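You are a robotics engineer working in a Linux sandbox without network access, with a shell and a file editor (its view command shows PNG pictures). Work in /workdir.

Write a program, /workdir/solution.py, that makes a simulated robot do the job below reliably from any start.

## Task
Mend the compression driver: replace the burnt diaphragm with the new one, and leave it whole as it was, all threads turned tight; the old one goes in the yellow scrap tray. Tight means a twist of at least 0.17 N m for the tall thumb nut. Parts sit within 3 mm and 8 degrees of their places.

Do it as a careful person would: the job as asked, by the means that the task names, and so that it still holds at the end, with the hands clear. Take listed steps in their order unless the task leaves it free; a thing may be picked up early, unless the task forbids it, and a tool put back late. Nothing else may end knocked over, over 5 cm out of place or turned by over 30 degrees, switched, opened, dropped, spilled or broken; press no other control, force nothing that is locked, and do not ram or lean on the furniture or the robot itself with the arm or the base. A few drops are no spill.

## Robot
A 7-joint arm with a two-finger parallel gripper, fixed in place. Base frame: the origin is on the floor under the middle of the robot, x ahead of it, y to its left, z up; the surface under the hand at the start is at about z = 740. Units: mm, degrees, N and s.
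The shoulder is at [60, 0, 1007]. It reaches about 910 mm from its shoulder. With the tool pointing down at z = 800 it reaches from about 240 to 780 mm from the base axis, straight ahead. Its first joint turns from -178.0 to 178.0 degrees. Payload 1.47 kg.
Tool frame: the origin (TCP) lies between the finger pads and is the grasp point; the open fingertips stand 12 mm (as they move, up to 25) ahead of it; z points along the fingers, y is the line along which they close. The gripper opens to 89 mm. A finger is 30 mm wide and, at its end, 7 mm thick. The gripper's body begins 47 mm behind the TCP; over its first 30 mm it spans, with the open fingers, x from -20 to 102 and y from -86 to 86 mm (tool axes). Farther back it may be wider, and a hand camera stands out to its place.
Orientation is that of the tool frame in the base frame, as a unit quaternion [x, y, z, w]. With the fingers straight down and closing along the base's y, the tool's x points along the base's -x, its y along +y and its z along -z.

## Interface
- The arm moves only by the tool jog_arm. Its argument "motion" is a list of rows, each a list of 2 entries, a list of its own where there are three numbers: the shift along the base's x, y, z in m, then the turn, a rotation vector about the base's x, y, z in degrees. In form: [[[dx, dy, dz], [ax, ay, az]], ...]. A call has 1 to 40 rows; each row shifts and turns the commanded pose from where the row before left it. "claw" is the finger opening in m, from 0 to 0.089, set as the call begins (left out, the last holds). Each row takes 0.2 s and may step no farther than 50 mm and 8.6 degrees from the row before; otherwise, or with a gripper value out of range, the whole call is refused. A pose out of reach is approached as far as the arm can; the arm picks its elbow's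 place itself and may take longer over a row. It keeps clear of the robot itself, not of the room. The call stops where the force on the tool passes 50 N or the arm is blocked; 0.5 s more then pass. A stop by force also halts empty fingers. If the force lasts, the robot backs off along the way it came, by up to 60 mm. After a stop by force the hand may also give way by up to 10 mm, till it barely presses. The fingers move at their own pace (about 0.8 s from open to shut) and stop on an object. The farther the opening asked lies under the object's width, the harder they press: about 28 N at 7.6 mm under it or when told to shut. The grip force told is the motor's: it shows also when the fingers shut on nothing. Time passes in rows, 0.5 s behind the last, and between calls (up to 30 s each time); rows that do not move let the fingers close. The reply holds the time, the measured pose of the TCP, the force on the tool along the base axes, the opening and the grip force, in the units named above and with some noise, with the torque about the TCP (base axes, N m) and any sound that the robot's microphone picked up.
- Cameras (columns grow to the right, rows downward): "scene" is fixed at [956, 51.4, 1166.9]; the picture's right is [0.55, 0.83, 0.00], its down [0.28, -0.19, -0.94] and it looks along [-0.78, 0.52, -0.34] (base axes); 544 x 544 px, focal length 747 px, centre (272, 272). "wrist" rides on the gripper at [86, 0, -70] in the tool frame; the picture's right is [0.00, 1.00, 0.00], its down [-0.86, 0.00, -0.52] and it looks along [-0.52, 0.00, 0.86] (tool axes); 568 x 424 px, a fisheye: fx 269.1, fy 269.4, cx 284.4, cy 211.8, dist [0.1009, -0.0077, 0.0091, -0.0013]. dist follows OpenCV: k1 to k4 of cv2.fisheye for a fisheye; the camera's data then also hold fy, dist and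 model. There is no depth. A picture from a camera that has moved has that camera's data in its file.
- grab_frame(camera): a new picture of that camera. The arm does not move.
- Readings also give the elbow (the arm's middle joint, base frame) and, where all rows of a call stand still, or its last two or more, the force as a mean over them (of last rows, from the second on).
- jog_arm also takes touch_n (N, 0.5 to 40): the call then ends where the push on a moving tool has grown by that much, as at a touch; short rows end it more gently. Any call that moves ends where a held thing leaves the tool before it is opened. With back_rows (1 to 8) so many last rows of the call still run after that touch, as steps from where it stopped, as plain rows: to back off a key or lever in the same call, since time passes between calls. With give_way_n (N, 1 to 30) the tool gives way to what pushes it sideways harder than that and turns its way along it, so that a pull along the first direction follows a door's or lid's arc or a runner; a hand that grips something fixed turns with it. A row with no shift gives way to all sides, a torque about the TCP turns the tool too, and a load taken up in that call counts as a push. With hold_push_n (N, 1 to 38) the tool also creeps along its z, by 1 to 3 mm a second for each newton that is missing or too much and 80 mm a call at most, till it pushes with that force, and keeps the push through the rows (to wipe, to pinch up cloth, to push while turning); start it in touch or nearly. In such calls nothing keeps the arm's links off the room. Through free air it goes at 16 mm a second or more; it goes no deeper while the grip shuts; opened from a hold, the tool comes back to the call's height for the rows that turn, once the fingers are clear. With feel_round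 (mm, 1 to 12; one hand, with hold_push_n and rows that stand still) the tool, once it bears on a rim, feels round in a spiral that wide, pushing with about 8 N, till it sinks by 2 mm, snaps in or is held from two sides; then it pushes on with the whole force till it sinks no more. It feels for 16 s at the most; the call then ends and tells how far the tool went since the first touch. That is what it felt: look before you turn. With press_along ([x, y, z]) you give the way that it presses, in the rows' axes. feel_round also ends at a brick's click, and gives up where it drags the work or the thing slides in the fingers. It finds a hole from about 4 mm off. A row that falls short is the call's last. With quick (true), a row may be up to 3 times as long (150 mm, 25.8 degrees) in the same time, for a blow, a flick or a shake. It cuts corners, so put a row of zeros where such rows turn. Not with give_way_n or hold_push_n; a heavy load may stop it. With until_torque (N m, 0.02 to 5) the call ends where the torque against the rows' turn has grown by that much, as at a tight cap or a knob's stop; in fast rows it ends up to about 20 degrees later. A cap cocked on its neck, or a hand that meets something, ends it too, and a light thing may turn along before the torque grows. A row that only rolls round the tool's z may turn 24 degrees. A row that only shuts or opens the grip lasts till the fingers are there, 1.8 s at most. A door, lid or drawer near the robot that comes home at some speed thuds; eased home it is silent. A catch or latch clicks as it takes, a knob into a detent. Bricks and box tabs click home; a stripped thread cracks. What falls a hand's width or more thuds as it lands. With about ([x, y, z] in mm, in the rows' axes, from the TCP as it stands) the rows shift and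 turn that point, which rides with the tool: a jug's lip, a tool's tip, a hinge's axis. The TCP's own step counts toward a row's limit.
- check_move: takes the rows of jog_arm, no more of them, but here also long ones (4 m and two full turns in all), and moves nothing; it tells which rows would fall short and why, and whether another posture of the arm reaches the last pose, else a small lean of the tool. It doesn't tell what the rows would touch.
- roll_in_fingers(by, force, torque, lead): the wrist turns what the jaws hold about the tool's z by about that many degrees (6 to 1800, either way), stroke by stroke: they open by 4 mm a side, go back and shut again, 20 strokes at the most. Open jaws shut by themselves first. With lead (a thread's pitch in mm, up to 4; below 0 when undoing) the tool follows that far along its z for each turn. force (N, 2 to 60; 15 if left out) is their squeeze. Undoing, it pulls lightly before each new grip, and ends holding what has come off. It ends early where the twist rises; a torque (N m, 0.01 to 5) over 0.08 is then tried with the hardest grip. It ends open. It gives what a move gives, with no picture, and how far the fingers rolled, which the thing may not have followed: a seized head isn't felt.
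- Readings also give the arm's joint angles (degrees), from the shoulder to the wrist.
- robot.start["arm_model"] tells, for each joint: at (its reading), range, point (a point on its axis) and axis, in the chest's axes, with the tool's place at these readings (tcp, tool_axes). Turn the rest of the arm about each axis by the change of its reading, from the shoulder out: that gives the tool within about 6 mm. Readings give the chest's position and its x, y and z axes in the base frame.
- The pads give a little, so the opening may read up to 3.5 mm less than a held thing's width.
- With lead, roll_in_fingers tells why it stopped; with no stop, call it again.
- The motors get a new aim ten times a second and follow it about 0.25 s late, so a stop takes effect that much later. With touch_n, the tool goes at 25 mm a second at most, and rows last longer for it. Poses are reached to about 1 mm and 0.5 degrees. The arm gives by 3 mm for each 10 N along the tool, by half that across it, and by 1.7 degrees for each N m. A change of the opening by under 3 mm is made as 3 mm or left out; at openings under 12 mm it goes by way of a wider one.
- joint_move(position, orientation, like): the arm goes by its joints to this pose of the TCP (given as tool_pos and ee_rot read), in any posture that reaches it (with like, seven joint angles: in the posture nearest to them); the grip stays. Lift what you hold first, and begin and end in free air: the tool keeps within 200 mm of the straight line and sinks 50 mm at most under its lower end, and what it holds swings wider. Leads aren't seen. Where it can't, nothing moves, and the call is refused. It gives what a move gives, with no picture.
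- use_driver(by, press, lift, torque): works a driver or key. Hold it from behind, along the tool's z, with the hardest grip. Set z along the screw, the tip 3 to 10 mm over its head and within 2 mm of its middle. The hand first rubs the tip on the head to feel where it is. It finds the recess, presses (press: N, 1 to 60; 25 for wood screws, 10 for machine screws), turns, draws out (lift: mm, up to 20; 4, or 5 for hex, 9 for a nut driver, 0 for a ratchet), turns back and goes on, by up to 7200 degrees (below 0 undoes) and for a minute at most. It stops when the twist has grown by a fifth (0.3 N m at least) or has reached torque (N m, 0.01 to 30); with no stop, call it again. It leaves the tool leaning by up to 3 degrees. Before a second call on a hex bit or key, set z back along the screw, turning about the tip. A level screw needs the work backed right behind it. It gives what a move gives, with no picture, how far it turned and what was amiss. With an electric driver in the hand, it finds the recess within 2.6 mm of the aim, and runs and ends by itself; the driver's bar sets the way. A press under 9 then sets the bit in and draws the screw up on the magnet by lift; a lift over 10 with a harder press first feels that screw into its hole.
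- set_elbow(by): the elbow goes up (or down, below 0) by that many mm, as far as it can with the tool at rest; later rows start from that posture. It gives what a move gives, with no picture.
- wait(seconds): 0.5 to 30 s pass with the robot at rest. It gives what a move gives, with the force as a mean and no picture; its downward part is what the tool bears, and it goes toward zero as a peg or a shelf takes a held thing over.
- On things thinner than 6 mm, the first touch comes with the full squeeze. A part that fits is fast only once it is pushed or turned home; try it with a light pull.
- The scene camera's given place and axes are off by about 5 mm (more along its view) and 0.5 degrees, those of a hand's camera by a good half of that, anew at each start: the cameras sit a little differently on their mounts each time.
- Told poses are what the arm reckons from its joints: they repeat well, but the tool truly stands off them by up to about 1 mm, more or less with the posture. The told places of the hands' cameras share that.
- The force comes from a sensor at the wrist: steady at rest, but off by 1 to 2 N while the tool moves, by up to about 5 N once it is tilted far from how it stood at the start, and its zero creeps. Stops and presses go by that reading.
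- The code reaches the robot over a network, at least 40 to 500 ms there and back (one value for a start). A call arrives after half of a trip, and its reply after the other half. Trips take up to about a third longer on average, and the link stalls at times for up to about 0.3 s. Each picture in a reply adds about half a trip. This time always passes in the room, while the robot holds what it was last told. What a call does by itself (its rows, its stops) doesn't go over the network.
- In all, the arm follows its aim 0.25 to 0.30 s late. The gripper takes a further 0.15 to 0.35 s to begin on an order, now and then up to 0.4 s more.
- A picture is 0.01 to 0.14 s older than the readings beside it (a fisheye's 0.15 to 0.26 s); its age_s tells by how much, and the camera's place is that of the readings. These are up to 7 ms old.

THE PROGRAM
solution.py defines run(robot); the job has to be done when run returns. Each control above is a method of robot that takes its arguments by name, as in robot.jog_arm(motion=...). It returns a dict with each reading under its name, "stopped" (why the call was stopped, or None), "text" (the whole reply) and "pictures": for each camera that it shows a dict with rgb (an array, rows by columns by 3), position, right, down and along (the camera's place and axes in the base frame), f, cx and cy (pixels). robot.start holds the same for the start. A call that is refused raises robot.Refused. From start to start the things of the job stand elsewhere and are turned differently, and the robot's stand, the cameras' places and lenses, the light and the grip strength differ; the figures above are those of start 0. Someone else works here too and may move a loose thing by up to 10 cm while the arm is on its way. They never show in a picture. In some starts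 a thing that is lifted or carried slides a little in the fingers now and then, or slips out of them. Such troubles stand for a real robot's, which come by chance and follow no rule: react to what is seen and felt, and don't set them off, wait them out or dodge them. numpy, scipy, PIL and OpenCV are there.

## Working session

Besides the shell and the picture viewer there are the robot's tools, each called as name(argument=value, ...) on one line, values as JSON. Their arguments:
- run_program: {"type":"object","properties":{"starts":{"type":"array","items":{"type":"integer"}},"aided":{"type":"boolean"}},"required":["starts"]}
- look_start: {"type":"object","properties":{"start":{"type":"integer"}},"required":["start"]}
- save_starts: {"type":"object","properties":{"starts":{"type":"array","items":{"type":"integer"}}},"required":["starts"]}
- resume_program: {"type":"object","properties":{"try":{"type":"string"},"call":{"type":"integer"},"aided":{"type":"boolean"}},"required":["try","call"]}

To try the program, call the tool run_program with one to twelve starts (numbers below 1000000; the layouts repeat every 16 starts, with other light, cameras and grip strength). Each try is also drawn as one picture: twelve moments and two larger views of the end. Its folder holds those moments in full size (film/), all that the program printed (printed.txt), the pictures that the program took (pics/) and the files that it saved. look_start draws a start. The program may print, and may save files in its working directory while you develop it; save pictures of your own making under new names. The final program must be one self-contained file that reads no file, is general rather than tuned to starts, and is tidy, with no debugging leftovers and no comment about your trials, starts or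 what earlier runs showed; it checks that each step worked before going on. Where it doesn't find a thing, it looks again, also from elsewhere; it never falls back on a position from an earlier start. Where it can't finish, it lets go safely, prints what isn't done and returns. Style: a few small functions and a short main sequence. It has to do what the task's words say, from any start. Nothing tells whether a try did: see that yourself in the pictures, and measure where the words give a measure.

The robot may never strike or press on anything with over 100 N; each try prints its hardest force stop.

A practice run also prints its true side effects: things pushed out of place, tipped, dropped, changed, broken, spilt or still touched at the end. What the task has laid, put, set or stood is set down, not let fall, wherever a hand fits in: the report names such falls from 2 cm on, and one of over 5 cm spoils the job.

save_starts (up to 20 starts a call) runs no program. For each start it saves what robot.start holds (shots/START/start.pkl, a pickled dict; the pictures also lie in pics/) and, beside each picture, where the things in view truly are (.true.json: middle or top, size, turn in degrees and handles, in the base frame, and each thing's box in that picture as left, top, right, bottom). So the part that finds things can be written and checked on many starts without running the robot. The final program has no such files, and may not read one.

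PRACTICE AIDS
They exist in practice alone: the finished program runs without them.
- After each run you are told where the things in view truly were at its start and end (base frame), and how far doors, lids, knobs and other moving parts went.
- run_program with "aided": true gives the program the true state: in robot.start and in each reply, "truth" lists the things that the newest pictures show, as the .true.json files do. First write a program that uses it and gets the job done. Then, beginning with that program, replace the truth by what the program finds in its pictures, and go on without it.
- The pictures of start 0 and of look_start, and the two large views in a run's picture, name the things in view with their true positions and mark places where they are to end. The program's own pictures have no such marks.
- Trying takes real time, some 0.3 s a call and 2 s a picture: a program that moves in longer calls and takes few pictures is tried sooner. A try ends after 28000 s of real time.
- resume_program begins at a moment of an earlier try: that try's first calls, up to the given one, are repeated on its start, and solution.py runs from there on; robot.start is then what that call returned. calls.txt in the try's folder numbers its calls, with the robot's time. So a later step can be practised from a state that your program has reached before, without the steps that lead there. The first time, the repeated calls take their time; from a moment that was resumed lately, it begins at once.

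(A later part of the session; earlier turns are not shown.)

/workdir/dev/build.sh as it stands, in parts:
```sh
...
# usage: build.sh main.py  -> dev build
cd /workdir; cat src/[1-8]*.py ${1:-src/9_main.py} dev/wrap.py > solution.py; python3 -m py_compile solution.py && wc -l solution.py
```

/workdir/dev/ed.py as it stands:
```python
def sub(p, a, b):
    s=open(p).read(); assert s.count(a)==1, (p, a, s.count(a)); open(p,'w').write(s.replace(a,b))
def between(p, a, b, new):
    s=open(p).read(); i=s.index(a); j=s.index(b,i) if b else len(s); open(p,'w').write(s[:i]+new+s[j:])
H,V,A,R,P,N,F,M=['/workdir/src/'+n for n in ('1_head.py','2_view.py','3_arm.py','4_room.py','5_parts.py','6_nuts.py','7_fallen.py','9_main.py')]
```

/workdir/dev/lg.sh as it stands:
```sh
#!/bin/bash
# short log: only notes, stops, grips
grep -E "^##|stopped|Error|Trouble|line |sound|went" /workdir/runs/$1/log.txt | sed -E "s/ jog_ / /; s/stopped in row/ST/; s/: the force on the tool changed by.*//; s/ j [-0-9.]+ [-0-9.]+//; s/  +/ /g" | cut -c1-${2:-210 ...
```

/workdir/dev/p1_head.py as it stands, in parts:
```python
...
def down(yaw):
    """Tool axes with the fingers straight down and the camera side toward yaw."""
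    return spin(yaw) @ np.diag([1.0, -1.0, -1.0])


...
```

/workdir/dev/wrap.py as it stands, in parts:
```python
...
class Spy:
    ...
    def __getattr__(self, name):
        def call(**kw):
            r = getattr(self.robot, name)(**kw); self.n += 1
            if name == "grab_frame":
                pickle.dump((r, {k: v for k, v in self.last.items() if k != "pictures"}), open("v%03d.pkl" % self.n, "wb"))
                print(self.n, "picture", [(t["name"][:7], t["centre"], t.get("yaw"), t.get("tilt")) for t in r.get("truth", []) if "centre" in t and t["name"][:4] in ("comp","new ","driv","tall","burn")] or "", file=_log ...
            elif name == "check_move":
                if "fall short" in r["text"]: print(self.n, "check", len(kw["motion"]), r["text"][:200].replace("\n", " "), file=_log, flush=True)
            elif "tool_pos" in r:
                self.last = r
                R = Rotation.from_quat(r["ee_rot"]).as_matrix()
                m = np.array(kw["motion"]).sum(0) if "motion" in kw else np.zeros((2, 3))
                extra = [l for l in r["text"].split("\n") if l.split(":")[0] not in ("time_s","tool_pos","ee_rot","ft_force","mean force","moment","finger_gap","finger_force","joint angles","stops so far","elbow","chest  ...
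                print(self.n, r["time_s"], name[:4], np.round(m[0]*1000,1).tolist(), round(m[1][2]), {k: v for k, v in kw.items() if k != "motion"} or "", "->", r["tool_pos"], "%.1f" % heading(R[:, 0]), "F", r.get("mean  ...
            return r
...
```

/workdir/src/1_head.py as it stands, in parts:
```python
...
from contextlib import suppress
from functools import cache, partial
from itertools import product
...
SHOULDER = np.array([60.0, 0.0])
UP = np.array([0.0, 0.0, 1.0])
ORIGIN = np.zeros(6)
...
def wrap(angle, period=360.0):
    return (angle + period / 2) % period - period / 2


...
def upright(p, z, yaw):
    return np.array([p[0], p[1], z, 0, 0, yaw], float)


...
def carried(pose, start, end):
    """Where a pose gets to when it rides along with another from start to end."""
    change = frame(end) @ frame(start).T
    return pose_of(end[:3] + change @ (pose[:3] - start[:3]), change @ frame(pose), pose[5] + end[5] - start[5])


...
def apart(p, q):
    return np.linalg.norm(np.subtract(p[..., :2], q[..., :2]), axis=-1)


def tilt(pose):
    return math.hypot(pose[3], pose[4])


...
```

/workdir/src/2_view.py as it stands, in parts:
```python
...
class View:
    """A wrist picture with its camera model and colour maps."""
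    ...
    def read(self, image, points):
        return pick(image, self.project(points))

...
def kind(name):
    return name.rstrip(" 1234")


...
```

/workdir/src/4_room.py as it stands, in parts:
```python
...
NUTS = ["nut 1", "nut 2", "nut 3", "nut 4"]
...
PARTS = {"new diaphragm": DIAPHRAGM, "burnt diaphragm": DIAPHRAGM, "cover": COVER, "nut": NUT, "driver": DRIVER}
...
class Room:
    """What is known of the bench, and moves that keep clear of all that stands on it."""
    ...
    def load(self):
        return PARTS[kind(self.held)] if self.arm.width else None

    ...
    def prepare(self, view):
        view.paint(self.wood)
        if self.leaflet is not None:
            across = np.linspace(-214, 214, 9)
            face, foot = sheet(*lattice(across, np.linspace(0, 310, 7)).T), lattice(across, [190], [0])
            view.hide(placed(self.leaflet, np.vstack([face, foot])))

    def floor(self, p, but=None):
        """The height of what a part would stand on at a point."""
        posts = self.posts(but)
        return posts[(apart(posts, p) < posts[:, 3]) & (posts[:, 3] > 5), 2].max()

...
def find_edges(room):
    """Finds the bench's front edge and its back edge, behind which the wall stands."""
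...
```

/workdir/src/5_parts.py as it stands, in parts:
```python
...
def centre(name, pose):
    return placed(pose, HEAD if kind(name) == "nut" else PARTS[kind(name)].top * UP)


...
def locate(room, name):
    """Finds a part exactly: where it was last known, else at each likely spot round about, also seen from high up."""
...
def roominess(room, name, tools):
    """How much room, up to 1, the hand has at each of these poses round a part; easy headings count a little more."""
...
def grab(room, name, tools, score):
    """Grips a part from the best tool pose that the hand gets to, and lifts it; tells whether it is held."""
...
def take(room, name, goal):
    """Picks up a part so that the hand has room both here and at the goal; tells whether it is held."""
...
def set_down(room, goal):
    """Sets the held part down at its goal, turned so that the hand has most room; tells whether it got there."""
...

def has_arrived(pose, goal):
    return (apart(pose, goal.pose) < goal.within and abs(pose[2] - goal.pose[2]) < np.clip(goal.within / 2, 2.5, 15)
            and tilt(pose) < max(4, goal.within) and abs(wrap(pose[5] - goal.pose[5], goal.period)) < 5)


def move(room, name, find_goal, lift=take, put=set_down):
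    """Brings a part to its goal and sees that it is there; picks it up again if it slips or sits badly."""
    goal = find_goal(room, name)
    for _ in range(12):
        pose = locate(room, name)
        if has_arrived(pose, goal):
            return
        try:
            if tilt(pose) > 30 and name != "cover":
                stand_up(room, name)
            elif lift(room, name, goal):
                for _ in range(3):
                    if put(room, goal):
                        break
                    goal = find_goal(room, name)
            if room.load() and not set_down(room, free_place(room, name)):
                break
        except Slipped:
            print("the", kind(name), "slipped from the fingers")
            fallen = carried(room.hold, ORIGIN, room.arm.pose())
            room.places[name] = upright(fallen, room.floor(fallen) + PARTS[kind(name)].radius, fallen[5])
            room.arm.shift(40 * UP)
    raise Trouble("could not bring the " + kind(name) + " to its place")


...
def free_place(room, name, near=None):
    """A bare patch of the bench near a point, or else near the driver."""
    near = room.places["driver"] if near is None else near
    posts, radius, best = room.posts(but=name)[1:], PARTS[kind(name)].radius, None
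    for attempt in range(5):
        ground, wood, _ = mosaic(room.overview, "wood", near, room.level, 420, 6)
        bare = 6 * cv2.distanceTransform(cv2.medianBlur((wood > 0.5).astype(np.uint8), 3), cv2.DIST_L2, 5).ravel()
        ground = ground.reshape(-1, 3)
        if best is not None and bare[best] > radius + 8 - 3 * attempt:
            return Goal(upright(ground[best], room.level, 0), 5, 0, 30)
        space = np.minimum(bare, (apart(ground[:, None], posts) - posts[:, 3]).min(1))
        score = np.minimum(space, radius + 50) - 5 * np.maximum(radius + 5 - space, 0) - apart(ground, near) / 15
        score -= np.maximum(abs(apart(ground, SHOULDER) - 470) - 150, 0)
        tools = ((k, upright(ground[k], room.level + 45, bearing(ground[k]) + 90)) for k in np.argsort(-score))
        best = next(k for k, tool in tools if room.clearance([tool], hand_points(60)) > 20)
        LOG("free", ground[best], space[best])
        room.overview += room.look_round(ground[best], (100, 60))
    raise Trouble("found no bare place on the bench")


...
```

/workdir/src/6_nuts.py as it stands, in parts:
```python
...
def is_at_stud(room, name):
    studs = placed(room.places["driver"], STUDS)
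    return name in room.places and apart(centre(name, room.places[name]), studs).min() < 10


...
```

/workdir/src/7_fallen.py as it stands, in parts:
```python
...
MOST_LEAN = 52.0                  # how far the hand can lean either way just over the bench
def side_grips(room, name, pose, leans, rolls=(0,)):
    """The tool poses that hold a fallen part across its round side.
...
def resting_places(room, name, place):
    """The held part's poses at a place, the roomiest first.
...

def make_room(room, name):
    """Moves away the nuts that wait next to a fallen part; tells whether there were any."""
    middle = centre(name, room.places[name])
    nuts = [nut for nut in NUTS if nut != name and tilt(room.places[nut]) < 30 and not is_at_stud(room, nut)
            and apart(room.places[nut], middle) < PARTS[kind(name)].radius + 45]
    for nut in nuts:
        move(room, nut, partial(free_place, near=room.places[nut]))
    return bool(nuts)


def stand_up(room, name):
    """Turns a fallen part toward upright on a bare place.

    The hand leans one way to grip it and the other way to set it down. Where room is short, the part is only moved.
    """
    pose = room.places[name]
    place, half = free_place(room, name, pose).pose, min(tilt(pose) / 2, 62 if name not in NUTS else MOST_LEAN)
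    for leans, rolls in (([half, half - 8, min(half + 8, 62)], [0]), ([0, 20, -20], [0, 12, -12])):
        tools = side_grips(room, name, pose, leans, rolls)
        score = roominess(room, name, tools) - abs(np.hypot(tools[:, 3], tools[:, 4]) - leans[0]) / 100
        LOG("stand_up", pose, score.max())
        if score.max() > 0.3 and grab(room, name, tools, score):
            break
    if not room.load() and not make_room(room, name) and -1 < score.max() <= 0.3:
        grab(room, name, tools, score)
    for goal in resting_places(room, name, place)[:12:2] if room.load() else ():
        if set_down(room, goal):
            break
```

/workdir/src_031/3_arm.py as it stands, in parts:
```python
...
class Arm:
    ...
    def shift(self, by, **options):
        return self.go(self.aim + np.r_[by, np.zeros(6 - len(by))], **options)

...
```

View /workdir/runs/032_start2/film.png

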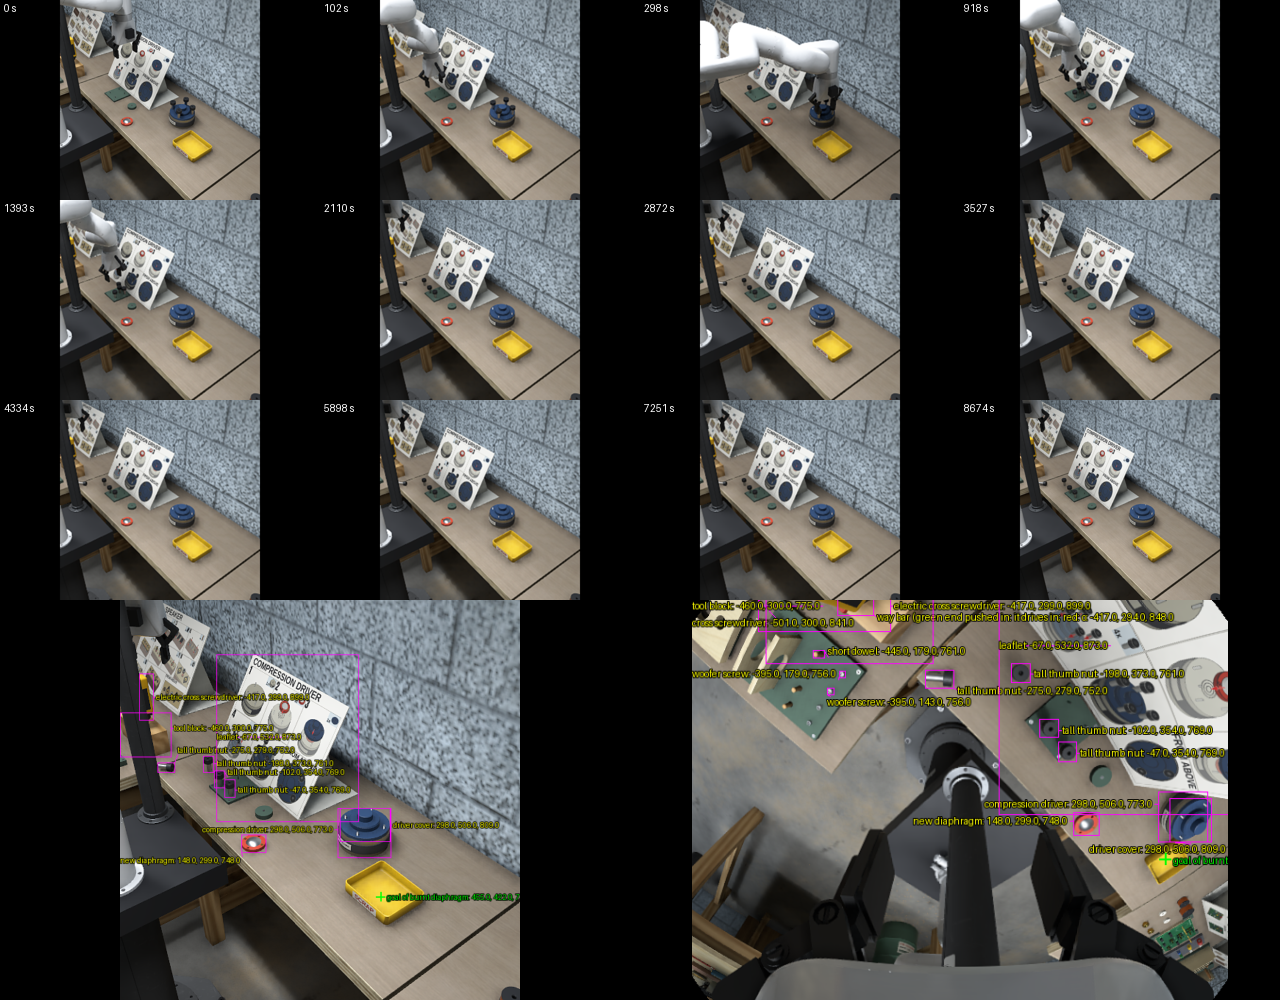

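```bash
cd /workdir && dev/lg.sh 032_start2 170 | grep -v "## route" | sed -n '/step 14/,$p' | tail -n +71 | head -50; grep -v check runs/032_start2/log.txt | awk '$2>1500 && $2<2200' | grep -v "\[0.0, 0.0, 0.0\] 0  ->" | cut -c1-110 | tail -40
```

```text
## grab nut 1 [-71.35 395.23 802.24 -0. -0. -11.62] -0.88
710 1437.3 [0.0, -0.0, -24.0] 0 {'touch_n': 4} -> [-70.9, 396.2, 814.1] -11.3 F [0.0, 0.1, 0.5] M [-0.02, -0.03, 0.0] g 30.4 0.0 ST 7
## locate nut 1 last [-71.35 395.23 747.24] fit [-71.44 395.28 747.13 0. 0. 115.42] 0.77
## grab nut 1 [-71.44 395.28 802.13 0. 0. 193.39] 0.03
## hold nut 1 [ -0. -1.13 -54.97 -0.23 0.03 -78.13] -> [ -0.07 -0.58 -54.67 -1. 0.22 -78.13] 0.79
## square [ 0.17 -0.03 -54.58 -0. -0. -78.13] 0.82
739 1487.2 [0.0, 0.0, -22.0] 0 {'touch_n': 3.0} -> [-102.9, 353.8, 802.0] 118.5 F [0.1, 0.2, 0.4] M [0.0, -0.01, -0.01] g 24.8 28.4 ST 10
## approach nut 1 [-0.25 0.02 0.52]
## locate nut 1 last [-103.09 354.17 747.43] fit [-102.7 353.71 747.7 -0. 0. 40.37] 0.66
## locate nut 3 last [-47.53 408.38 747.31] fit [-47.48 408.78 747.78 0. -0. 255.3 ] 0.75
## grab nut 3 [-47.48 408.78 802.78 0. -0. 254.73] 1.18
## DROP nut 3 [-51.8 345.8 856.7]
## ===== step 15 nut 3 parking_pin 1555.7
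## locate nut 3 last [-74.23 388.26 759.26] fit [-72.11 391.8 760.37 -0. -0. 255.3 ] 0.16
## locate nut 3 last [-74.23 388.26 759.26] fit [-60. 384.35 758.33 -86.17 7.88 -0. ] 0.57
## free [-192. 372.35 738.7 ] 66.0
## stand_up [-60. 384.35 758.33 -86.17 7.88 -0. ] -1.9
## stand_up [-60. 384.35 758.33 -86.17 7.88 -0. ] -0.09
## free [-198.13 373.18 738.7 ] 66.0
## locate nut 4 last [-102.13 409.18 746.91] fit [-102.4 409.29 747.56 -0. 0. 260.51] 0.71
## grab nut 4 [-102.4 409.29 802.56 -0. 0. 261.64] 1.24
## hold nut 4 [ -0.76 -0.15 -54.84 0.16 0.01 -1.22] -> [ -0.07 0.1 -54.57 -0. -0.09 -1.2 ] 0.73
## square [ -0.06 0.15 -54.51 0. -0. -1.2 ] 0.74
837 1672.5 [0.0, 0.0, -10.0] 0 {'touch_n': 3.0} -> [-198.2, 372.9, 794.2] 126.3 F [0.1, 0.0, 0.2] M [0.0, 0.01, 0.0] g 24.8 27.3 ST 4
## approach nut 4 [-0.16 -0.42 0.99]
## locate nut 4 last [-198.09 372.91 739.69] fit [-197.84 372.87 739.21 -0. 0. 125.05] 0.78
## locate nut 3 last [-60. 384.35 758.33] fit [-60. 384.35 758.33 -86.17 7.88 -0. ] 0
## locate nut 3 last [-60. 384.35 758.33] fit [-53.57 454.28 758.73 86.47 -9.31 -0. ] 0.58
## free [-239.57 310.28 738.7 ] 62.72
## stand_up [-53.57 454.28 758.73 86.47 -9.31 -0. ] 0.28
## stand_up [-53.57 454.28 758.73 86.47 -9.31 -0. ] -0.06
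## grab nut 3 [-57.4 418.74 780.62 0. 0. 263.86] -0.06
## hold nut 3 [ -35.29 -1.2 -21.12 -0.04 87.04 -263.92] -> [ -35.27 -0.73 -20.73 -0.7 86.58 -263.87] 0.23
1090 1857.7 [0.0, 0.0, -10.0] 0 {'touch_n': 3.0} -> [-265.2, 287.2, 772.5] -139.9 F [0.2, 0.3, -0.1] M [-0.01, -0.01, 0.02] g 24.1 28.1 ST 4
## approach nut 3 [ 0.64 0.52 -0.27]
## locate nut 3 last [-239.02 310.81 751.29] fit [-239.02 310.81 751.29 56.03 -66.42 -43.72] 0
## locate nut 3 last [-239.02 310.81 751.29] fit [-291.49 265.52 751.95 -59.68 69.88 0. ] 0.49
## free [-297.49 307.52 738.7 ] 62.36
## stand_up [-291.49 265.52 751.95 -59.68 69.88 0. ] 0.94
## grab nut 3 [-256.52 295.39 768.98 -29.84 34.94 220.5 ] 0.94
## grab nut 3 [-258.53 293.68 770.23 -24.64 28.85 220.5 ] -0.14
## grab nut 3 [-256.52 295.39 768.98 -29.84 34.94 220.5 ] -2.06
## stand_up [-291.49 265.52 751.95 -59.68 69.88 0. ] 0.94
## grab nut 3 [-264.28 288.76 770.76 0. 0. 220.5 ] 0.94
## grab nut 3 [-264.28 288.76 770.76 0. 0. 40.5 ] -0.06
## grab nut 3 [-261.58 285.6 770.33 9.13 7.79 220.5 ] -1.18
## locate nut 3 last [-291.49 265.52 751.95] fit [-291.49 265.52 751.95 -59.68 69.88 0. ] 0
## locate nut 3 last [-291.49 265.52 751.95] fit [-290.68 263.67 738.56 -60.17 71.22 -0. ] 0.73
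## free [-290.68 311.67 738.7 ] 67.18
## stand_up [-290.68 263.67 738.56 -60.17 71.22 -0. ] 0.94
842 1684.1 jog_ [15.0, 19.3, 0.3] 109 {'claw': 0.07} -> [-184.0, 392.1, 820.9] -125.3 F [0.1, -0.2, -0.4] M [0
843 1685.7 set_ [0.0, 0.0, 0.0] 0 {'by': 300} -> [-183.6, 391.8, 820.9] -125.2 F [0.1, -0.1, -0.3] M [0.02, -0
846 1688.7 set_ [0.0, 0.0, 0.0] 0 {'by': 300} -> [-183.5, 391.8, 820.8] -125.2 F [0.2, -0.1, -0.1] M [0.02, 0.
848 1696.7 jog_ [-58.0, -31.8, 10.0] -220  -> [-241.1, 359.8, 830.1] 14.4 F [0.3, 0.1, -0.2] M [-0.02, 0.03, -
849 1698.0 set_ [0.0, 0.0, 0.0] 0 {'by': 300} -> [-241.3, 359.8, 830.2] 14.6 F [0.3, 0.0, -0.2] M [0.01, 0.02,
852 1701.9 set_ [0.0, 0.0, 0.0] 0 {'by': 300} -> [-241.3, 359.8, 830.2] 14.6 F [0.3, -0.1, -0.2] M [0.02, 0.02
854 1704.7 jog_ [160.4, 40.9, 0.3] 1  -> [-81.1, 400.7, 830.2] 15.2 F [0.3, 0.0, -0.6] M [-0.01, 0.02, -0.02] 
855 1705.9 set_ [0.0, 0.0, 0.0] 0 {'by': 300} -> [-81.3, 400.6, 830.2] 15.2 F [0.1, 0.0, -0.3] M [-0.01, -0.01
858 1709.1 set_ [0.0, 0.0, 0.0] 0 {'by': 300} -> [-81.3, 400.6, 830.2] 15.2 F [0.1, -0.1, -0.3] M [0.01, -0.01
860 1715.2 jog_ [65.0, -11.9, 10.0] 140  -> [-16.3, 389.0, 839.9] 155.8 F [0.2, 0.1, -0.5] M [-0.03, 0.02, 0.0
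861 1716.5 set_ [0.0, 0.0, 0.0] 0 {'by': 300} -> [-16.3, 389.0, 839.9] 155.6 F [0.2, 0.0, -0.5] M [-0.01, 0.02
864 1727.1 set_ [0.0, 0.0, 0.0] 0 {'by': 300} -> [-16.3, 389.0, 839.9] 155.6 F [0.3, 0.2, -0.4] M [-0.04, 0.02
898 1741.9 set_ [0.0, 0.0, 0.0] 0 {'by': 300} -> [-16.3, 389.0, 839.9] 155.6 F [0.2, 0.2, -0.3] M [-0.05, 0.01
932 1757.1 set_ [0.0, 0.0, 0.0] 0 {'by': 300} -> [-16.3, 389.0, 839.9] 155.6 F [0.3, 0.2, -0.4] M [-0.03, 0.02
970 1774.0 set_ [0.0, 0.0, 0.0] 0 {'by': 300} -> [-16.3, 389.0, 839.9] 155.6 F [0.2, 0.2, -0.4] M [-0.03, 0.01
1008 1791.0 set_ [0.0, 0.0, 0.0] 0 {'by': 300} -> [-16.3, 389.0, 839.9] 155.6 F [0.1, 0.2, -0.5] M [-0.04, -0.
1038 1804.9 set_ [0.0, 0.0, 0.0] 0 {'by': 300} -> [-16.3, 389.0, 839.9] 155.6 F [0.1, 0.2, -0.3] M [-0.05, 0.0
1068 1818.9 set_ [0.0, 0.0, 0.0] 0 {'by': 300} -> [-16.3, 389.0, 839.9] 155.6 F [0.1, 0.4, -0.5] M [-0.06, -0.
1070 1822.6 jog_ [-188.4, -30.0, -1.8] 78  -> [-204.6, 359.1, 837.5] -126.1 F [0.5, 0.3, -0.3] M [-0.04, 0.06,
1071 1823.8 set_ [0.0, 0.0, 0.0] 0 {'by': 300} -> [-204.5, 359.0, 837.5] -126.3 F [0.5, 0.3, -0.4] M [-0.05, 0
1074 1827.1 set_ [0.0, 0.0, 0.0] 0 {'by': 300} -> [-204.5, 359.0, 837.5] -126.3 F [0.5, 0.3, -0.3] M [-0.05, 0
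1076 1831.2 jog_ [146.9, 59.9, -34.1] 30 {'claw': 0.0303} -> [-57.3, 419.9, 804.1] -96.0 F [-0.4, 0.6, -0.1] M
1077 1832.9 set_ [0.0, 0.0, 0.0] 0 {'by': 300} -> [-57.0, 418.7, 803.4] -96.1 F [0.2, 0.2, -0.2] M [-0.02, 0.0
1079 1836.8 jog_ [0.0, 0.0, -24.0] 0 {'touch_n': 4} -> [-57.2, 419.2, 779.6] -96.1 F [0.2, 0.4, -0.2] M [-0.07
1080 1839.1 jog_ [0.0, 0.0, 0.0] 0 {'claw': 0.0128} -> [-56.2, 419.1, 779.9] -96.2 F [2.3, 0.28, -0.07] M [-0.
1081 1841.4 jog_ [0.0, 0.0, 20.0] 0  -> [-57.4, 419.1, 800.0] -96.1 F [0.2, 0.4, -0.5] M [-0.05, 0.01, 0.0] g 
1083 1848.1 jog_ [-208.4, -132.1, -13.9] -44  -> [-266.2, 287.3, 786.0] -139.9 F [0.2, 0.2, -0.1] M [-0.03, 0.
1086 1851.8 jog_ [0.0, 0.0, -10.0] 0 {'touch_n': 3} -> [-266.3, 287.3, 775.6] -139.9 F [0.2, 0.4, -0.4] M [-0.
1088 1854.6 jog_ [0.3, -0.5, 0.0] 0  -> [-266.2, 287.4, 775.8] -139.9 F [0.23, 0.29, -0.33] M [-0.05, 0.03, 0.
1089 1856.1 jog_ [0.3, -0.5, 0.0] 0  -> [-265.4, 287.0, 775.7] -139.9 F [0.24, 0.27, -0.33] M [-0.05, 0.02, 0.
1090 1857.7 jog_ [0.0, 0.0, -10.0] 0 {'touch_n': 3.0} -> [-265.2, 287.2, 772.5] -139.9 F [0.2, 0.3, -0.1] M [-
1091 1860.0 jog_ [0.0, 0.0, 0.0] 0 {'claw': 0.0358} -> [-265.2, 287.2, 772.5] -139.9 F [0.08, 0.13, -0.26] M [
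1092 1861.7 jog_ [-0.0, -0.0, 26.0] 0  -> [-265.5, 286.2, 798.2] -139.9 F [0.0, 0.3, -0.2] M [-0.03, 0.0, 0.0]
1093 1863.0 set_ [0.0, 0.0, 0.0] 0 {'by': 300} -> [-265.6, 286.3, 798.2] -139.9 F [0.2, 0.2, -0.4] M [-0.03, 0
1095 1867.0 jog_ [40.4, -35.7, 300.2] 0  -> [-225.0, 249.9, 1099.5] -140.0 F [-0.1, 0.4, -0.3] M [-0.07, -0.02
1097 1872.0 jog_ [-32.4, 59.5, -300.5] 29 {'claw': 0.07} -> [-256.9, 308.9, 798.5] -111.5 F [0.0, 0.2, -0.2] M
1098 1873.7 set_ [0.0, 0.0, 0.0] 0 {'by': 300} -> [-257.3, 309.7, 798.9] -111.4 F [0.1, 0.2, -0.2] M [-0.03, 0
1101 1877.1 set_ [0.0, 0.0, 0.0] 0 {'by': 300} -> [-256.8, 309.9, 798.6] -111.4 F [0.3, 0.3, -0.6] M [-0.04, 0
1103 1881.0 jog_ [45.9, -45.0, 300.5] 0  -> [-210.7, 264.9, 1099.3] -111.6 F [0.3, 0.5, -0.5] M [-0.08, 0.02, 
1104 1886.0 join [0.0, 0.0, 0.0] 0 {'position': [-211.33262955237933, 266.04248559241677, 1098.7], 'orientatio
```

```bash
cd /workdir && grep -v -E "^[0-9]+ check|set_|picture" runs/032_start2/log.txt | sed -n '/^1104 /,$p' | grep -v "\[0.0, 0.0, 0.0\] 0  ->" | sed -E "s/F \[.*\] g/g/; s/'position.*\} ->/->/" | cut -c1-150 | head -60;  grep -E "^[0-9]+ check" runs/032_start2/log.txt | sed -n '3000,3006p;9000,9003p' | cut -c1-230
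```

```text
1104 1886.0 join [0.0, 0.0, 0.0] 0 {-> [-211.3, 266.2, 1098.7] 135.4 g 70.5 0.0 j 3.3 -0.9  
## locate nut 3 last [-239.02  310.81  751.29] fit [-239.02  310.81  751.29   56.03  -66.42  -43.72] 0
## locate nut 3 last [-239.02  310.81  751.29] fit [-291.49  265.52  751.95  -59.68   69.88    0.  ] 0.49
## free [-297.49  307.52  738.7 ] 62.36
## stand_up [-291.49  265.52  751.95  -59.68   69.88    0.  ] 0.94
## grab nut 3 [-256.52  295.39  768.98  -29.84   34.94  220.5 ] 0.94
## grab nut 3 [-258.53  293.68  770.23  -24.64   28.85  220.5 ] -0.14
## grab nut 3 [-256.52  295.39  768.98  -29.84   34.94  220.5 ] -2.06
## stand_up [-291.49  265.52  751.95  -59.68   69.88    0.  ] 0.94
## grab nut 3 [-264.28  288.76  770.76    0.      0.    220.5 ] 0.94
## grab nut 3 [-264.28  288.76  770.76    0.      0.     40.5 ] -0.06
## grab nut 3 [-261.58  285.6   770.33    9.13    7.79  220.5 ] -1.18
## locate nut 3 last [-291.49  265.52  751.95] fit [-291.49  265.52  751.95  -59.68   69.88    0.  ] 0
## locate nut 3 last [-291.49  265.52  751.95] fit [-290.68  263.67  738.56  -60.17   71.22   -0.  ] 0.73
## free [-290.68  311.67  738.7 ] 67.18
## stand_up [-290.68  263.67  738.56  -60.17   71.22   -0.  ] 0.94
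## grab nut 3 [-255.42  293.46  768.8   -30.08   35.61  220.19] 0.94
## grab nut 3 [-257.42  291.77  770.07  -24.92   29.5   220.19] -0.14
## grab nut 3 [-255.42  293.46  768.8   -30.08   35.61  220.19] -2.06
## stand_up [-290.68  263.67  738.56  -60.17   71.22   -0.  ] 0.94
## grab nut 3 [-263.38  286.74  770.7     0.      0.    220.19] 0.94
## grab nut 3 [-263.38  286.74  770.7     0.      0.     40.19] -0.06
## grab nut 3 [-260.69  283.56  770.26    9.17    7.74  220.19] -1.18
## locate nut 3 last [-290.68  263.67  738.56] fit [-290.68  263.67  738.56  -60.17   71.22   -0.  ] 0
## locate nut 3 last [-290.68  263.67  738.56] fit [-290.67  263.65  738.5   -60.02   71.09   -0.  ] 0.76
## free [-290.67  311.65  738.7 ] 67.18
## stand_up [-290.67  263.65  738.5   -60.02   71.09   -0.  ] 0.94
## grab nut 3 [-255.43  293.41  768.82  -30.01   35.54  220.17] 0.94
## grab nut 3 [-257.43  291.72  770.08  -24.85   29.43  220.17] -0.14
## grab nut 3 [-255.43  293.41  768.82  -30.01   35.54  220.17] -2.06
## stand_up [-290.67  263.65  738.5   -60.02   71.09   -0.  ] 0.94
## grab nut 3 [-263.36  286.72  770.7     0.      0.    220.17] 0.94
## grab nut 3 [-263.36  286.72  770.7     0.      0.     40.17] -0.06
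## grab nut 3 [-260.68  283.54  770.26    9.17    7.74  220.17] -1.18
## locate nut 3 last [-290.67  263.65  738.5 ] fit [-290.67  263.65  738.5   -60.02   71.09   -0.  ] 0
## locate nut 3 last [-290.67  263.65  738.5 ] fit [-290.92  263.96  738.99  -59.51   71.29   -0.  ] 0.79
## free [-290.92  311.96  738.7 ] 67.18
## stand_up [-290.92  263.96  738.99  -59.51   71.29   -0.  ] 0.94
## grab nut 3 [-255.52  293.51  768.83  -29.75   35.64  219.85] 0.94
## grab nut 3 [-257.53  291.83  770.1   -24.63   29.5   219.85] -0.14
## grab nut 3 [-255.52  293.51  768.83  -29.75   35.64  219.85] -2.06
## stand_up [-290.92  263.96  738.99  -59.51   71.29   -0.  ] 0.94
## grab nut 3 [-263.47  286.88  770.7     0.      0.    219.85] 0.94
## grab nut 3 [-263.47  286.88  770.7     0.      0.     39.85] -0.06
## grab nut 3 [-260.8   283.68  770.26    9.21    7.69  219.85] -1.18
## locate nut 3 last [-290.92  263.96  738.99] fit [-290.92  263.96  738.99  -59.51   71.29   -0.  ] 0
## locate nut 3 last [-290.92  263.96  738.99] fit [-290.58  263.57  738.45  -60.42   70.46   -0.  ] 0.77
## free [-290.58  311.57  738.7 ] 67.18
## stand_up [-290.58  263.57  738.45  -60.42   70.46   -0.  ] 0.94
## grab nut 3 [-255.58  293.58  768.84  -30.21   35.23  220.61] 0.94
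## grab nut 3 [-257.57  291.87  770.1   -25.     29.16  220.61] -0.14
## grab nut 3 [-255.58  293.58  768.84  -30.21   35.23  220.61] -2.06
## stand_up [-290.58  263.57  738.45  -60.42   70.46   -0.  ] 0.94
## grab nut 3 [-263.43  286.85  770.7     0.      0.    220.61] 0.94
## grab nut 3 [-263.43  286.85  770.7     0.      0.     40.61] -0.06
## grab nut 3 [-260.72  283.69  770.26    9.11    7.81  220.61] -1.18
## locate nut 3 last [-290.58  263.57  738.45] fit [-290.58  263.57  738.45  -60.42   70.46   -0.  ] 0
## locate nut 3 last [-290.58  263.57  738.45] fit [-290.23  263.38  737.79  -60.24   69.17   -0.  ] 0.78
## free [-284.23  311.38  738.7 ] 63.54
## stand_up [-290.23  263.38  737.79  -60.24   69.17   -0.  ] 0.94
3893 check 28 would fall short: row 1, 2, 3, 8, 9, 10, 11, 12, 13, 14, 15, 16, 17, 18, 19, 20, 21, 22, 23, 24, 25, 26, 27 (row 1: the arm would meet the robot's body; short by 24.0 mm and 0.0 degrees; another postu
3894 check 25 would fall short: row 1, 2, 3, 4, 5, 6, 7, 8, 9, 11, 12, 13, 14, 15, 16, 17, 18, 20, 21, 22, 23, 24 (row 1: the arm would meet the robot's body; short by 27.0 mm and 5.0 degrees; another posture of th
3895 check 32 would fall short: row 1, 2, 3, 4, 5, 10, 11, 12, 13, 14, 15, 16, 17, 18, 19, 20, 21, 22, 23, 24, 25, 26, 27, 28, 29, 30, 31 (row 1: the arm would meet the robot's body; short by 24.0 mm and 0.0 degree
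3896 check 24 would fall short: row 5, 7, 8, 9, 10, 11, 12, 13, 14, 15, 16, 17, 18, 19, 20, 21, 22, 23 (row 5: the arm would meet the robot's body; short by 4.0 mm and 7.0 degrees; another posture of the arm reache
3897 check 14 would fall short: row 3, 4, 5, 6, 7, 8, 9, 10, 11, 12 (row 3: the arm would meet the robot's body; short by 4.0 mm and 1.0 degrees; another posture of the arm reaches the last pose)
3898 check 24 would fall short: row 1, 2, 3, 4, 5, 6, 7, 8, 9, 10, 11, 12, 13, 16, 17, 18, 19, 20, 21, 22, 23 (row 1: the arm would meet the robot's body; short by 0.0 mm and 5.0 degrees; another posture of the arm
3899 check 24 would fall short: row 3, 4, 5, 6, 7, 8, 9, 10, 15, 16, 17, 18, 19, 20, 21, 22, 23 (row 3: the arm would meet the robot's body; short by 21.0 mm and 0.0 degrees; another posture of the arm reaches the 
9915 check 14 would fall short: row 3, 4, 5, 6, 7, 8, 9, 10, 11, 12 (row 3: the arm would meet the robot's body; short by 19.0 mm and 5.0 degrees; another posture of the arm reaches the last pose)
9916 check 24 would fall short: row 14, 15, 16, 17, 18, 19, 20, 21, 22 (row 14: the arm would meet the robot's body; short by 9.0 mm and 0.0 degrees; another posture of the arm reaches the last pose)
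9917 check 24 would fall short: row 3, 4, 5, 6, 7, 8, 9, 10, 23 (row 3: the arm would meet the robot's body; short by 28.0 mm and 0.0 degrees; another posture of the arm reaches the last pose)
9918 check 14 would fall short: row 3, 4, 5, 6, 7, 8, 9, 10, 11, 12 (row 3: the arm would meet the robot's body; short by 12.0 mm and 3.0 degrees; another posture of the arm reaches the last pose)
```

```bash
cd /workdir && python3 - <<'E'
exec(open('dev/ed.py').read())
sub(P,'''    """A bare patch of the bench near a point, or else near the driver."""
    near = room.places["driver"] if near is None else near
    posts, radius, best = room.posts(but=name)[1:], PARTS[kind(name)].radius, None
''','''    """A bare patch of the job's own stretch of the bench, near a point or else near the driver."""
    near, along = room.places["driver"] if near is None else near, np.cross(UP, room.inward)
    stretch = [room.places[thing][:3] @ along for thing in ("plate", "driver", "tray")]
    posts, radius, best = room.posts(but=name)[1:], PARTS[kind(name)].radius, None
''')
sub(P,'''        score -= np.maximum(abs(apart(ground, SHOULDER) - 470) - 150, 0)
''','''        score -= np.maximum(abs(apart(ground, SHOULDER) - 470) - 150, 0)
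        score -= np.maximum(abs(ground @ along - (min(stretch) + max(stretch)) / 2) - np.ptp(stretch) / 2, 0)
''')
E
cat > /tmp/t11.py <<'E'
exec(open('/workdir/dev/lib.py').read())
import types
seen=set()
def LOG(*a):
    if a[0]=='free': out.append((a[1][:2].round().astype(int).tolist(),round(a[2])))
for d in sorted(glob.glob('/workdir/runs/030_*'))+sorted(glob.glob('/workdir/runs/029_*'))+sorted(glob.glob('/workdir/runs/022_*'))+sorted(glob.glob('/workdir/runs/02[5-8]_*')):
    k=int(d.split('start')[1])%16
    if k in seen: continue
    try: r3=pickle.load(open(d+'/room03.pkl','rb')); r7=pickle.load(open(d+'/room07.pkl','rb'))
    except Exception as e: continue
    if not r3.get('overview'): continue
    seen.add(k)
    room=Room(types.SimpleNamespace(width=None)); vars(room).update(r7); room.overview=[View(*a,room.mount) for a in r3['overview']]
    for v in room.overview: room.prepare(v)
    find_edges(room); room.look_round=lambda *a: []
    old=[l for l in open(d+'/log.txt').read().split('take off the cover')[-1].split('\n') if l.startswith('## free')][:1]
    out=[]; free_place(room,'cover'); c=out[-1]; out=[]
    for nut in NUTS:
        try: room.places[nut]=free_place(room,nut,room.places[nut]).pose
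        except Trouble: out.append('X')
    print(k,'plate',room.places['plate'][:2].round(),'drv',room.places['driver'][:2].round(),'tray',room.places['tray'][:2].round(),'old',old[0][8:] if old else '','cover',c,'nuts',out)
E
python3 /tmp/t11.py
```

```text
7 plate [-125.  431.] drv [220. 563.] tray [405. 473.] old [159.6  407.32 739.7 ] 107.14 cover ([160, 407], 107) nuts [([64, 362], 64), ([101, 428], 64), ([143, 363], 66), ([178, 447], 64)]
8 plate [332.  75.] drv [ 330. -279.] tray [ 375. -453.] old [ 504.4  -297.23  740.  ] 109.18 cover ([504, -309], 107) nuts [([353, -150], 65), ([466, -294], 67), ([544, -295], 65), ([504, -361], 64)]
9 plate [-25. 432.] drv [316. 471.] tray [511. 476.] old [202.38 380.66 740.3 ] 81.15 cover ([202, 381], 81) nuts [([81, 356], 60), ([159, 361], 63), ([183, 482], 63), ([236, 375], 65)]
10 plate [-25. 382.] drv [376. 569.] tray [504. 422.] old [315.79 413.32 739.9 ] 107.14 cover ([316, 413], 107) nuts [([181, 438], 66), ([231, 372], 63), ([254, 457], 63), ([74, 445], 52)]
11 plate [-25. 382.] drv [293. 479.] tray [503. 429.] old [352.95 340.75 740.4 ] 90.0 cover ([353, 341], 90) nuts [([169, 318], 63), ([230, 360], 62), ([74, 451], 54), ([73, 319], 51)]
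12 plate [-125.  432.] drv [234. 605.] tray [406. 473.] old [239.71 400.54 740.3 ] 101.3 cover ([240, 401], 101) nuts [([-20, 357], 60), ([64, 363], 63), ([143, 370], 67), ([208, 424], 63)]
13 plate [-75. 432.] drv [191. 402.] tray [452. 469.] old [323.31 371.94 740.  ] 71.91 cover ([323, 372], 74) nuts [([30, 357], 59), ([-66, 338], 43), ([97, 344], 50), ([307, 483], 62)]
14 plate [-24. 381.] drv [318. 462.] tray [509. 421.] old [221.92 341.89 739.7 ] 91.09 cover ([222, 342], 91) nuts [([164, 313], 63), ([201, 378], 63), ([243, 313], 65), ([315, 337], 63)]
15 plate [-124.  382.] drv [222. 462.] tray [400. 418.] old [131.82 341.65 739.8 ] 90.0 cover ([126, 342], 94) nuts [([-21, 307], 60), ([83, 325], 65), ([83, 433], 64), ([154, 355], 65)]
6 plate [-125.  482.] drv [213. 503.] tray [406. 522.] old [302.58 413.3  740.3 ] 64.74 cover ([303, 413], 65) nuts [([-21, 407], 60), ([-97, 388], 42), ([154, 401], 55), ([-39, 467], 35)]
0 plate [-25. 432.] drv [332. 519.] tray [507. 469.] old [229.85 398.81 740.5 ] 97.49 cover ([230, 399], 97) nuts [([80, 356], 60), ([159, 356], 64), ([207, 423], 64), ([254, 363], 64)]
1 plate [-176.  532.] drv [151. 519.] tray [350. 574.] old [ 30.8  465.25 740.1 ] 69.15 cover ([31, 465], 69) nuts [([37, 583], 65), ([19, 463], 63), ([-76, 595], 48), ([38, 524], 47)]
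2 plate [-75. 382.] drv [298. 506.] tray [455. 420.] old [267.77 350.35 740.2 ] 98.86 cover ([268, 350], 99) nuts [([180, 384], 63), ([25, 319], 52), ([240, 338], 63), ([305, 380], 66)]
3 plate [332.  76.] drv [ 316. -311.] tray [ 513. -264.] old [ 363.71 -172.6   740.6 ] 85.18 cover ([358, -173], 84) nuts [([382, -137], 66), ([322, -185], 65), ([388, -216], 59), ([389, -48], 36)]
4 plate [-125.  532.] drv [187. 662.] tray [399. 570.] old [145.35 499.85 739.6 ] 107.36 cover ([145, 500], 107) nuts [([64, 450], 63), ([89, 583], 66), ([112, 511], 63), ([166, 458], 63)]
5 plate [-74. 533.] drv [214. 492.] tray [341. 647.] old [429.88 486.13 740.7 ] 96.0 cover ([340, 468], 68) nuts [([97, 446], 60), ([-72, 440], 42), ([127, 577], 50), ([336, 482], 63)]
```

```bash
cd /workdir && python3 - <<'E'
exec(open('dev/ed.py').read())
sub(P,'''np.ptp(stretch) / 2, 0)''','''np.ptp(stretch) / 2 - 25, 0)''')
between(F,'def make_room',None,'''def stand_up(room, name):
    """Turns a fallen part toward upright on a bare place.

    The hand leans one way to grip it and the other way to set it down. Where room is short, the part is only moved.
    """
    pose = room.places[name]
    place, half = free_place(room, name, pose).pose, min(tilt(pose) / 2, 62 if name not in NUTS else MOST_LEAN)
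    for leans, rolls in (([half, half - 8, min(half + 8, 62)], [0]), ([0, 20, -20], [0, 12, -12])):
        tools = side_grips(room, name, pose, leans, rolls)
        score = roominess(room, name, tools) - abs(np.hypot(tools[:, 3], tools[:, 4]) - leans[0]) / 100
        LOG("stand_up", pose, score.max())
        if score.max() > 0.3 and grab(room, name, tools, score):
            break
    else:
        if make_room(room, name) or score.max() < -1 or not grab(room, name, tools, score):
            return
    for goal in resting_places(room, name, place)[:12:2]:
        if set_down(room, goal):
            return
''')
sub(P,'''def has_arrived(''','''def make_room(room, name):
    """Takes away one of the nuts that wait next to a part; tells whether it did."""
    middle = centre(name, room.places[name])
    for distance, nut in sorted((apart(room.places[nut], middle), nut) for nut in NUTS if nut != name):
        if distance < PARTS[kind(name)].radius + 45 and not is_at_stud(room, nut) and tilt(locate(room, nut)) < 30:
            goal = free_place(room, nut, room.places[nut])
            if take(room, nut, goal):
                set_down(room, goal)
                return True
    return False


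def has_arrived(''')
between(P,'''            if room.load() and not set_down(room, free_place(room, name)):''','''            room.arm.shift(40 * UP)''','''            else:
                make_room(room, name)
            if room.load() and not set_down(room, free_place(room, room.held)):
                break
        except Slipped:
            print("the", kind(room.held), "slipped from the fingers")
            fallen = carried(room.hold, ORIGIN, room.arm.pose())
            room.places[room.held] = upright(fallen, room.floor(fallen) + PARTS[kind(room.held)].radius, fallen[5])
''')
sub(H,'from functools import cache, partial','from functools import cache')
# dev wrapper: cap the number of calls
s=open('dev/wrap.py').read()
if 'self.n > ' not in s:
    s=s.replace('''            r = getattr(self.robot, name)(**kw); self.n += 1''','''            if self.n > 2500: raise SystemError("too many calls")
            r = getattr(self.robot, name)(**kw); self.n += 1''')
    open('dev/wrap.py','w').write(s)
E
sed -n '/^def move/,/^# ---/p' src/5_parts.py; dev/lg.sh 032_start5 190 | grep -v "## route" | sed -n '/step 20/,/step 21/p' | cut -c1-150 | grep -E "locate|stand_up|grab|free|ST.*left"; grep -A24 "## start" runs/032_start5/log.txt | cut -c1-170
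```

```text
def move(room, name, find_goal, lift=take, put=set_down):
    """Brings a part to its goal and sees that it is there; picks it up again if it slips or sits badly."""
    goal = find_goal(room, name)
    for _ in range(12):
        pose = locate(room, name)
        if has_arrived(pose, goal):
            return
        try:
            if tilt(pose) > 30 and name != "cover":
                stand_up(room, name)
            elif lift(room, name, goal):
                for _ in range(3):
                    if put(room, goal):
                        break
                    goal = find_goal(room, name)
            else:
                make_room(room, name)
            if room.load() and not set_down(room, free_place(room, room.held)):
                break
        except Slipped:
            print("the", kind(room.held), "slipped from the fingers")
            fallen = carried(room.hold, ORIGIN, room.arm.pose())
            room.places[room.held] = upright(fallen, room.floor(fallen) + PARTS[kind(room.held)].radius, fallen[5])
            room.arm.shift(40 * UP)
    raise Trouble("could not bring the " + kind(name) + " to its place")


# ---------------------------------------------------------------- where the parts go
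## locate nut 2 last [-28.26 512.3 760.64] fit [-29.12 513.69 756.86 -0. -0. 104.89] 0.14
## locate nut 2 last [-28.26 512.3 760.64] fit [-86.15 568.61 790.94 0. 179. 0. ] 0.4
## free [-188.15 556.61 740.2 ] 62.38
## stand_up [-86.15 568.61 790.94 0. 179. 0. ] -0.04
## stand_up [-86.15 568.61 790.94 0. 179. 0. ] -0.23
## free [-192.37 559.65 740.2 ] 66.0
## locate nut 1 last [-102.37 559.65 748.1 ] fit [-103.07 560.06 748.56 -0. 0. 109.91] 0.74
## grab nut 1 [-103.06 560.06 803.56 -0. 0. -3.77] 1.35
837 1581.5 [0.0, 0.0, 20.0] 0 -> [-103.3, 559.7, 822.6] -3.9 F [-1.7, -0.2, -1.0] M [0.08, -0.24, 0.01] g 12.8 0.1 ST 7: the held thing left the tool;
## locate nut 1 last [-102.57 559.56 761.14] fit [-101.95 559.95 748.15 -0. 0. 109.91] 0.67
## grab nut 1 [-101.95 559.95 803.15 -0. 0. 106.13] 1.35
## grab nut 1 [-101.95 559.95 803.15 -0. 0. 221.13] 1.35
## locate nut 1 last [-193.14 560.46 740.58] fit [-192.81 559.42 740.2 -0. 0. 10.28] 0.75
## free [-192.27 481.96 740.2 ] 64.97
## locate nut 4 last [-48.27 559.96 748.39] fit [-47.84 560.15 748.26 0. -0. 84.81] 0.74
## grab nut 4 [-47.84 560.15 803.26 0. -0. 105.9 ] 1.35
## locate nut 4 last [-192.25 481.86 740.69] fit [-192.15 482.16 740.14 0. 0. 84.81] 0.81
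## locate nut 2 last [-86.15 568.61 790.94] fit [-86.15 568.61 790.94 0. 179. 0. ] 0
## locate nut 2 last [-86.15 568.61 790.94] fit [-84.65 566.85 791.57 -0. 179. -0. ] 0.42
## free [-258.65 518.85 740.2 ] 63.45
## stand_up [-84.65 566.85 791.57 -0. 179. -0. ] 0.96
## grab nut 2 [-94.47 560.81 777.69 26. -45.03 30. ] 0.96
## locate nut 2 last [-258.9 519.1 759.62] fit [-258.9 519.1 759.62 64.89 -75.9 70.96] 0
## locate nut 2 last [-258.9 519.1 759.62] fit [-256.5 523.18 747.36 50.22 -58.11 0. ] 0.47
## free [-262.5 523.18 740.2 ] 66.05
## stand_up [-256.5 523.18 747.36 50.22 -58.11 0. ] 0.96
## grab nut 2 [-288.71 495.34 774.93 25.11 -29.05 220.83] 0.96
## grab nut 2 [-288.71 495.34 774.93 25.11 -29.05 40.83] -0.09
## locate nut 2 last [-259.72 523.4 740.51] fit [-260.57 522.19 740.46 0. -0. -20.57] 0.82
## grab nut 2 [-260.57 522.19 795.46 0. -0. 126.55] 1.34
## locate nut 2 last [-104.49 507.45 748.75] fit [-102.52 505.28 748.25 -0. 0. -35.85] 0.8
## start -0.91 [250.9 519.8 856.9] [ 1.16 -1.82  5.62]
1117 2090.8 jog_ [0.0, 0.0, 1.5] 0  -> [250.8, 519.8, 856.9] 153.3 F [0.85, -0.71, 1.38] M [0.07, -0.18, 0.03] g 24.4 27.5 j -10.1 -86.7  
1118 2092.1 jog_ [0.0, 0.0, 1.5] 0  -> [250.8, 519.9, 856.9] 153.4 F [0.71, -2.02, 0.35] M [0.14, -0.23, 0.02] g 24.4 28.4 j -10.1 -86.7  
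1119 2093.3 jog_ [0.0, 0.0, 1.5] 0  -> [250.7, 519.8, 857.0] 153.3 F [2.54, 1.0, -3.84] M [0.18, -0.25, 0.03] g 24.4 27.9 j -10.1 -86.6  
1120 2094.5 jog_ [0.0, 0.0, 1.5] 0  -> [250.8, 519.8, 857.0] 153.3 F [1.69, 0.36, -4.92] M [0.21, -0.28, 0.03] g 24.4 27.7 j -10.1 -86.6  
1121 2095.7 jog_ [0.0, 0.0, 1.5] 0  -> [250.8, 519.8, 857.0] 153.4 F [2.29, 1.98, -7.94] M [0.23, -0.27, 0.03] g 24.4 28.0 j -10.1 -86.6  
1122 2098.6 jog_ [5.9, 4.6, -3.4] 60 {'claw': 0.0338} -> [255.6, 524.8, 858.0] -146.4 F [-1.1, -0.6, -0.8] M [0.13, -0.15, 0.02] g 33.7 0.1 j -0.5 -144.0  
1123 2105.3 jog_ [0.0, 0.0, 0.0] -288 {'until_torque': 0.12, 'claw': 0.0128} -> [259.8, 526.8, 858.1] -74.6 F [5.91, 4.94, -0.89] M [0.25, -0.33, 0.09] g 24.9 27.7 j -48.
1124 2110.3 jog_ [0.8, 0.8, -0.6] 288 {'claw': 0.0338} -> [258.1, 524.2, 857.1] -146.2 F [-0.7, -4.3, -0.3] M [0.03, -0.21, -0.01] g 34.3 1.7 j 0.8 -144.2  
1125 2115.0 jog_ [0.0, 0.0, 0.0] -288 {'until_torque': 0.12, 'claw': 0.0128} -> [261.5, 522.3, 856.6] -74.2 F [4.12, -4.86, -0.87] M [0.02, -0.19, 0.04] g 24.4 27.8 j -48
1126 2119.6 jog_ [0.8, -0.7, -0.6] 288 {'claw': 0.0338} -> [257.4, 525.0, 857.0] -146.0 F [-1.1, -0.3, -0.8] M [0.09, -0.16, 0.01] g 33.7 0.2 j 0.3 -144.5  
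1127 2125.0 jog_ [0.0, 0.0, 0.0] -288 {'until_torque': 0.12, 'claw': 0.0128} -> [261.6, 521.7, 856.5] -74.8 F [3.11, -5.11, -0.91] M [-0.05, -0.28, 0.04] g 24.9 28.1 j -4
1128 2129.8 jog_ [0.7, -0.7, -0.6] 288 {'claw': 0.0338} -> [258.6, 524.2, 856.2] -146.5 F [-1.3, -0.8, -1.0] M [0.15, -0.18, 0.02] g 34.1 0.1 j 0.6 -143.9  
1129 2134.2 jog_ [0.0, 0.0, 0.0] -288 {'until_torque': 0.12, 'claw': 0.0128} -> [261.4, 522.1, 855.9] -74.8 F [3.04, -3.39, -0.93] M [0.09, -0.2, 0.02] g 24.4 27.7 j -48.
1130 2138.9 jog_ [0.7, -0.4, -0.6] 288 {'claw': 0.0338} -> [258.9, 523.0, 855.8] -146.1 F [-1.4, -0.9, -0.9] M [0.15, -0.21, 0.01] g 33.7 0.1 j 2.1 -144.0  
1131 2143.6 jog_ [0.0, 0.0, 0.0] -288 {'until_torque': 0.12, 'claw': 0.0128} -> [261.6, 521.6, 855.3] -74.9 F [2.4, -3.39, -0.66] M [0.05, -0.13, 0.04] g 24.9 27.9 j -48.
1132 2148.2 jog_ [0.6, -0.4, -0.6] 288 {'claw': 0.0338} -> [259.4, 523.1, 855.7] -146.5 F [-1.1, -0.5, -0.5] M [0.1, -0.15, 0.02] g 34.1 0.0 j 1.0 -143.8  
1133 2152.6 jog_ [0.0, 0.0, 0.0] -288 {'until_torque': 0.12, 'claw': 0.0128} -> [261.2, 522.0, 854.9] -75.0 F [1.72, -1.98, -0.67] M [0.07, -0.12, 0.02] g 24.9 28.1 j -47
1134 2156.9 jog_ [0.5, -0.2, -0.6] 288 {'claw': 0.0338} -> [259.4, 523.3, 854.6] -146.0 F [-1.0, -0.1, -0.8] M [0.05, -0.14, 0.02] g 33.7 0.0 j 3.6 -143.5  
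1135 2161.3 jog_ [0.0, 0.0, 0.0] -288 {'until_torque': 0.12, 'claw': 0.0128} -> [261.4, 522.2, 853.9] -74.7 F [2.26, -0.59, -0.61] M [0.15, -0.12, 0.04] g 24.4 27.8 j -47
1136 2165.7 jog_ [0.6, -0.0, -0.6] 288 {'claw': 0.0338} -> [260.6, 523.5, 853.6] -146.1 F [-1.0, -0.8, -0.8] M [0.16, -0.14, 0.01] g 33.7 0.0 j 1.7 -144.3  
1137 2169.7 jog_ [0.0, 0.0, 0.0] -288 {'until_torque': 0.12, 'claw': 0.0128} -> [260.4, 523.3, 853.6] -12.5 F [-2.5, 0.0, -0.4] M [0.09, -0.17, -0.04] g 24.9 27.9 j -36.1
## on nut 3 2242.02 1 axis [260.6  522.95 853.22] goal [256.06 524.58 798.2    0.     0.     0.  ]
1138 2171.7 jog_ [0.0, 0.0, 0.0] 0 {'claw': 0.0358} -> [261.8, 523.3, 853.6] -12.5 F [-1.5, -0.48, -0.84] M [0.13, -0.16, 0.01] g 36.1 0.0 j -36.1 67.8  
1139 2172.9 jog_ [0.0, 0.0, 26.0] 0  -> [261.9, 523.0, 879.7] -12.5 F [-1.3, -0.6, -0.8] M [0.13, -0.19, 0.01] g 36.1 0.1 j -36.8 69.0  
```

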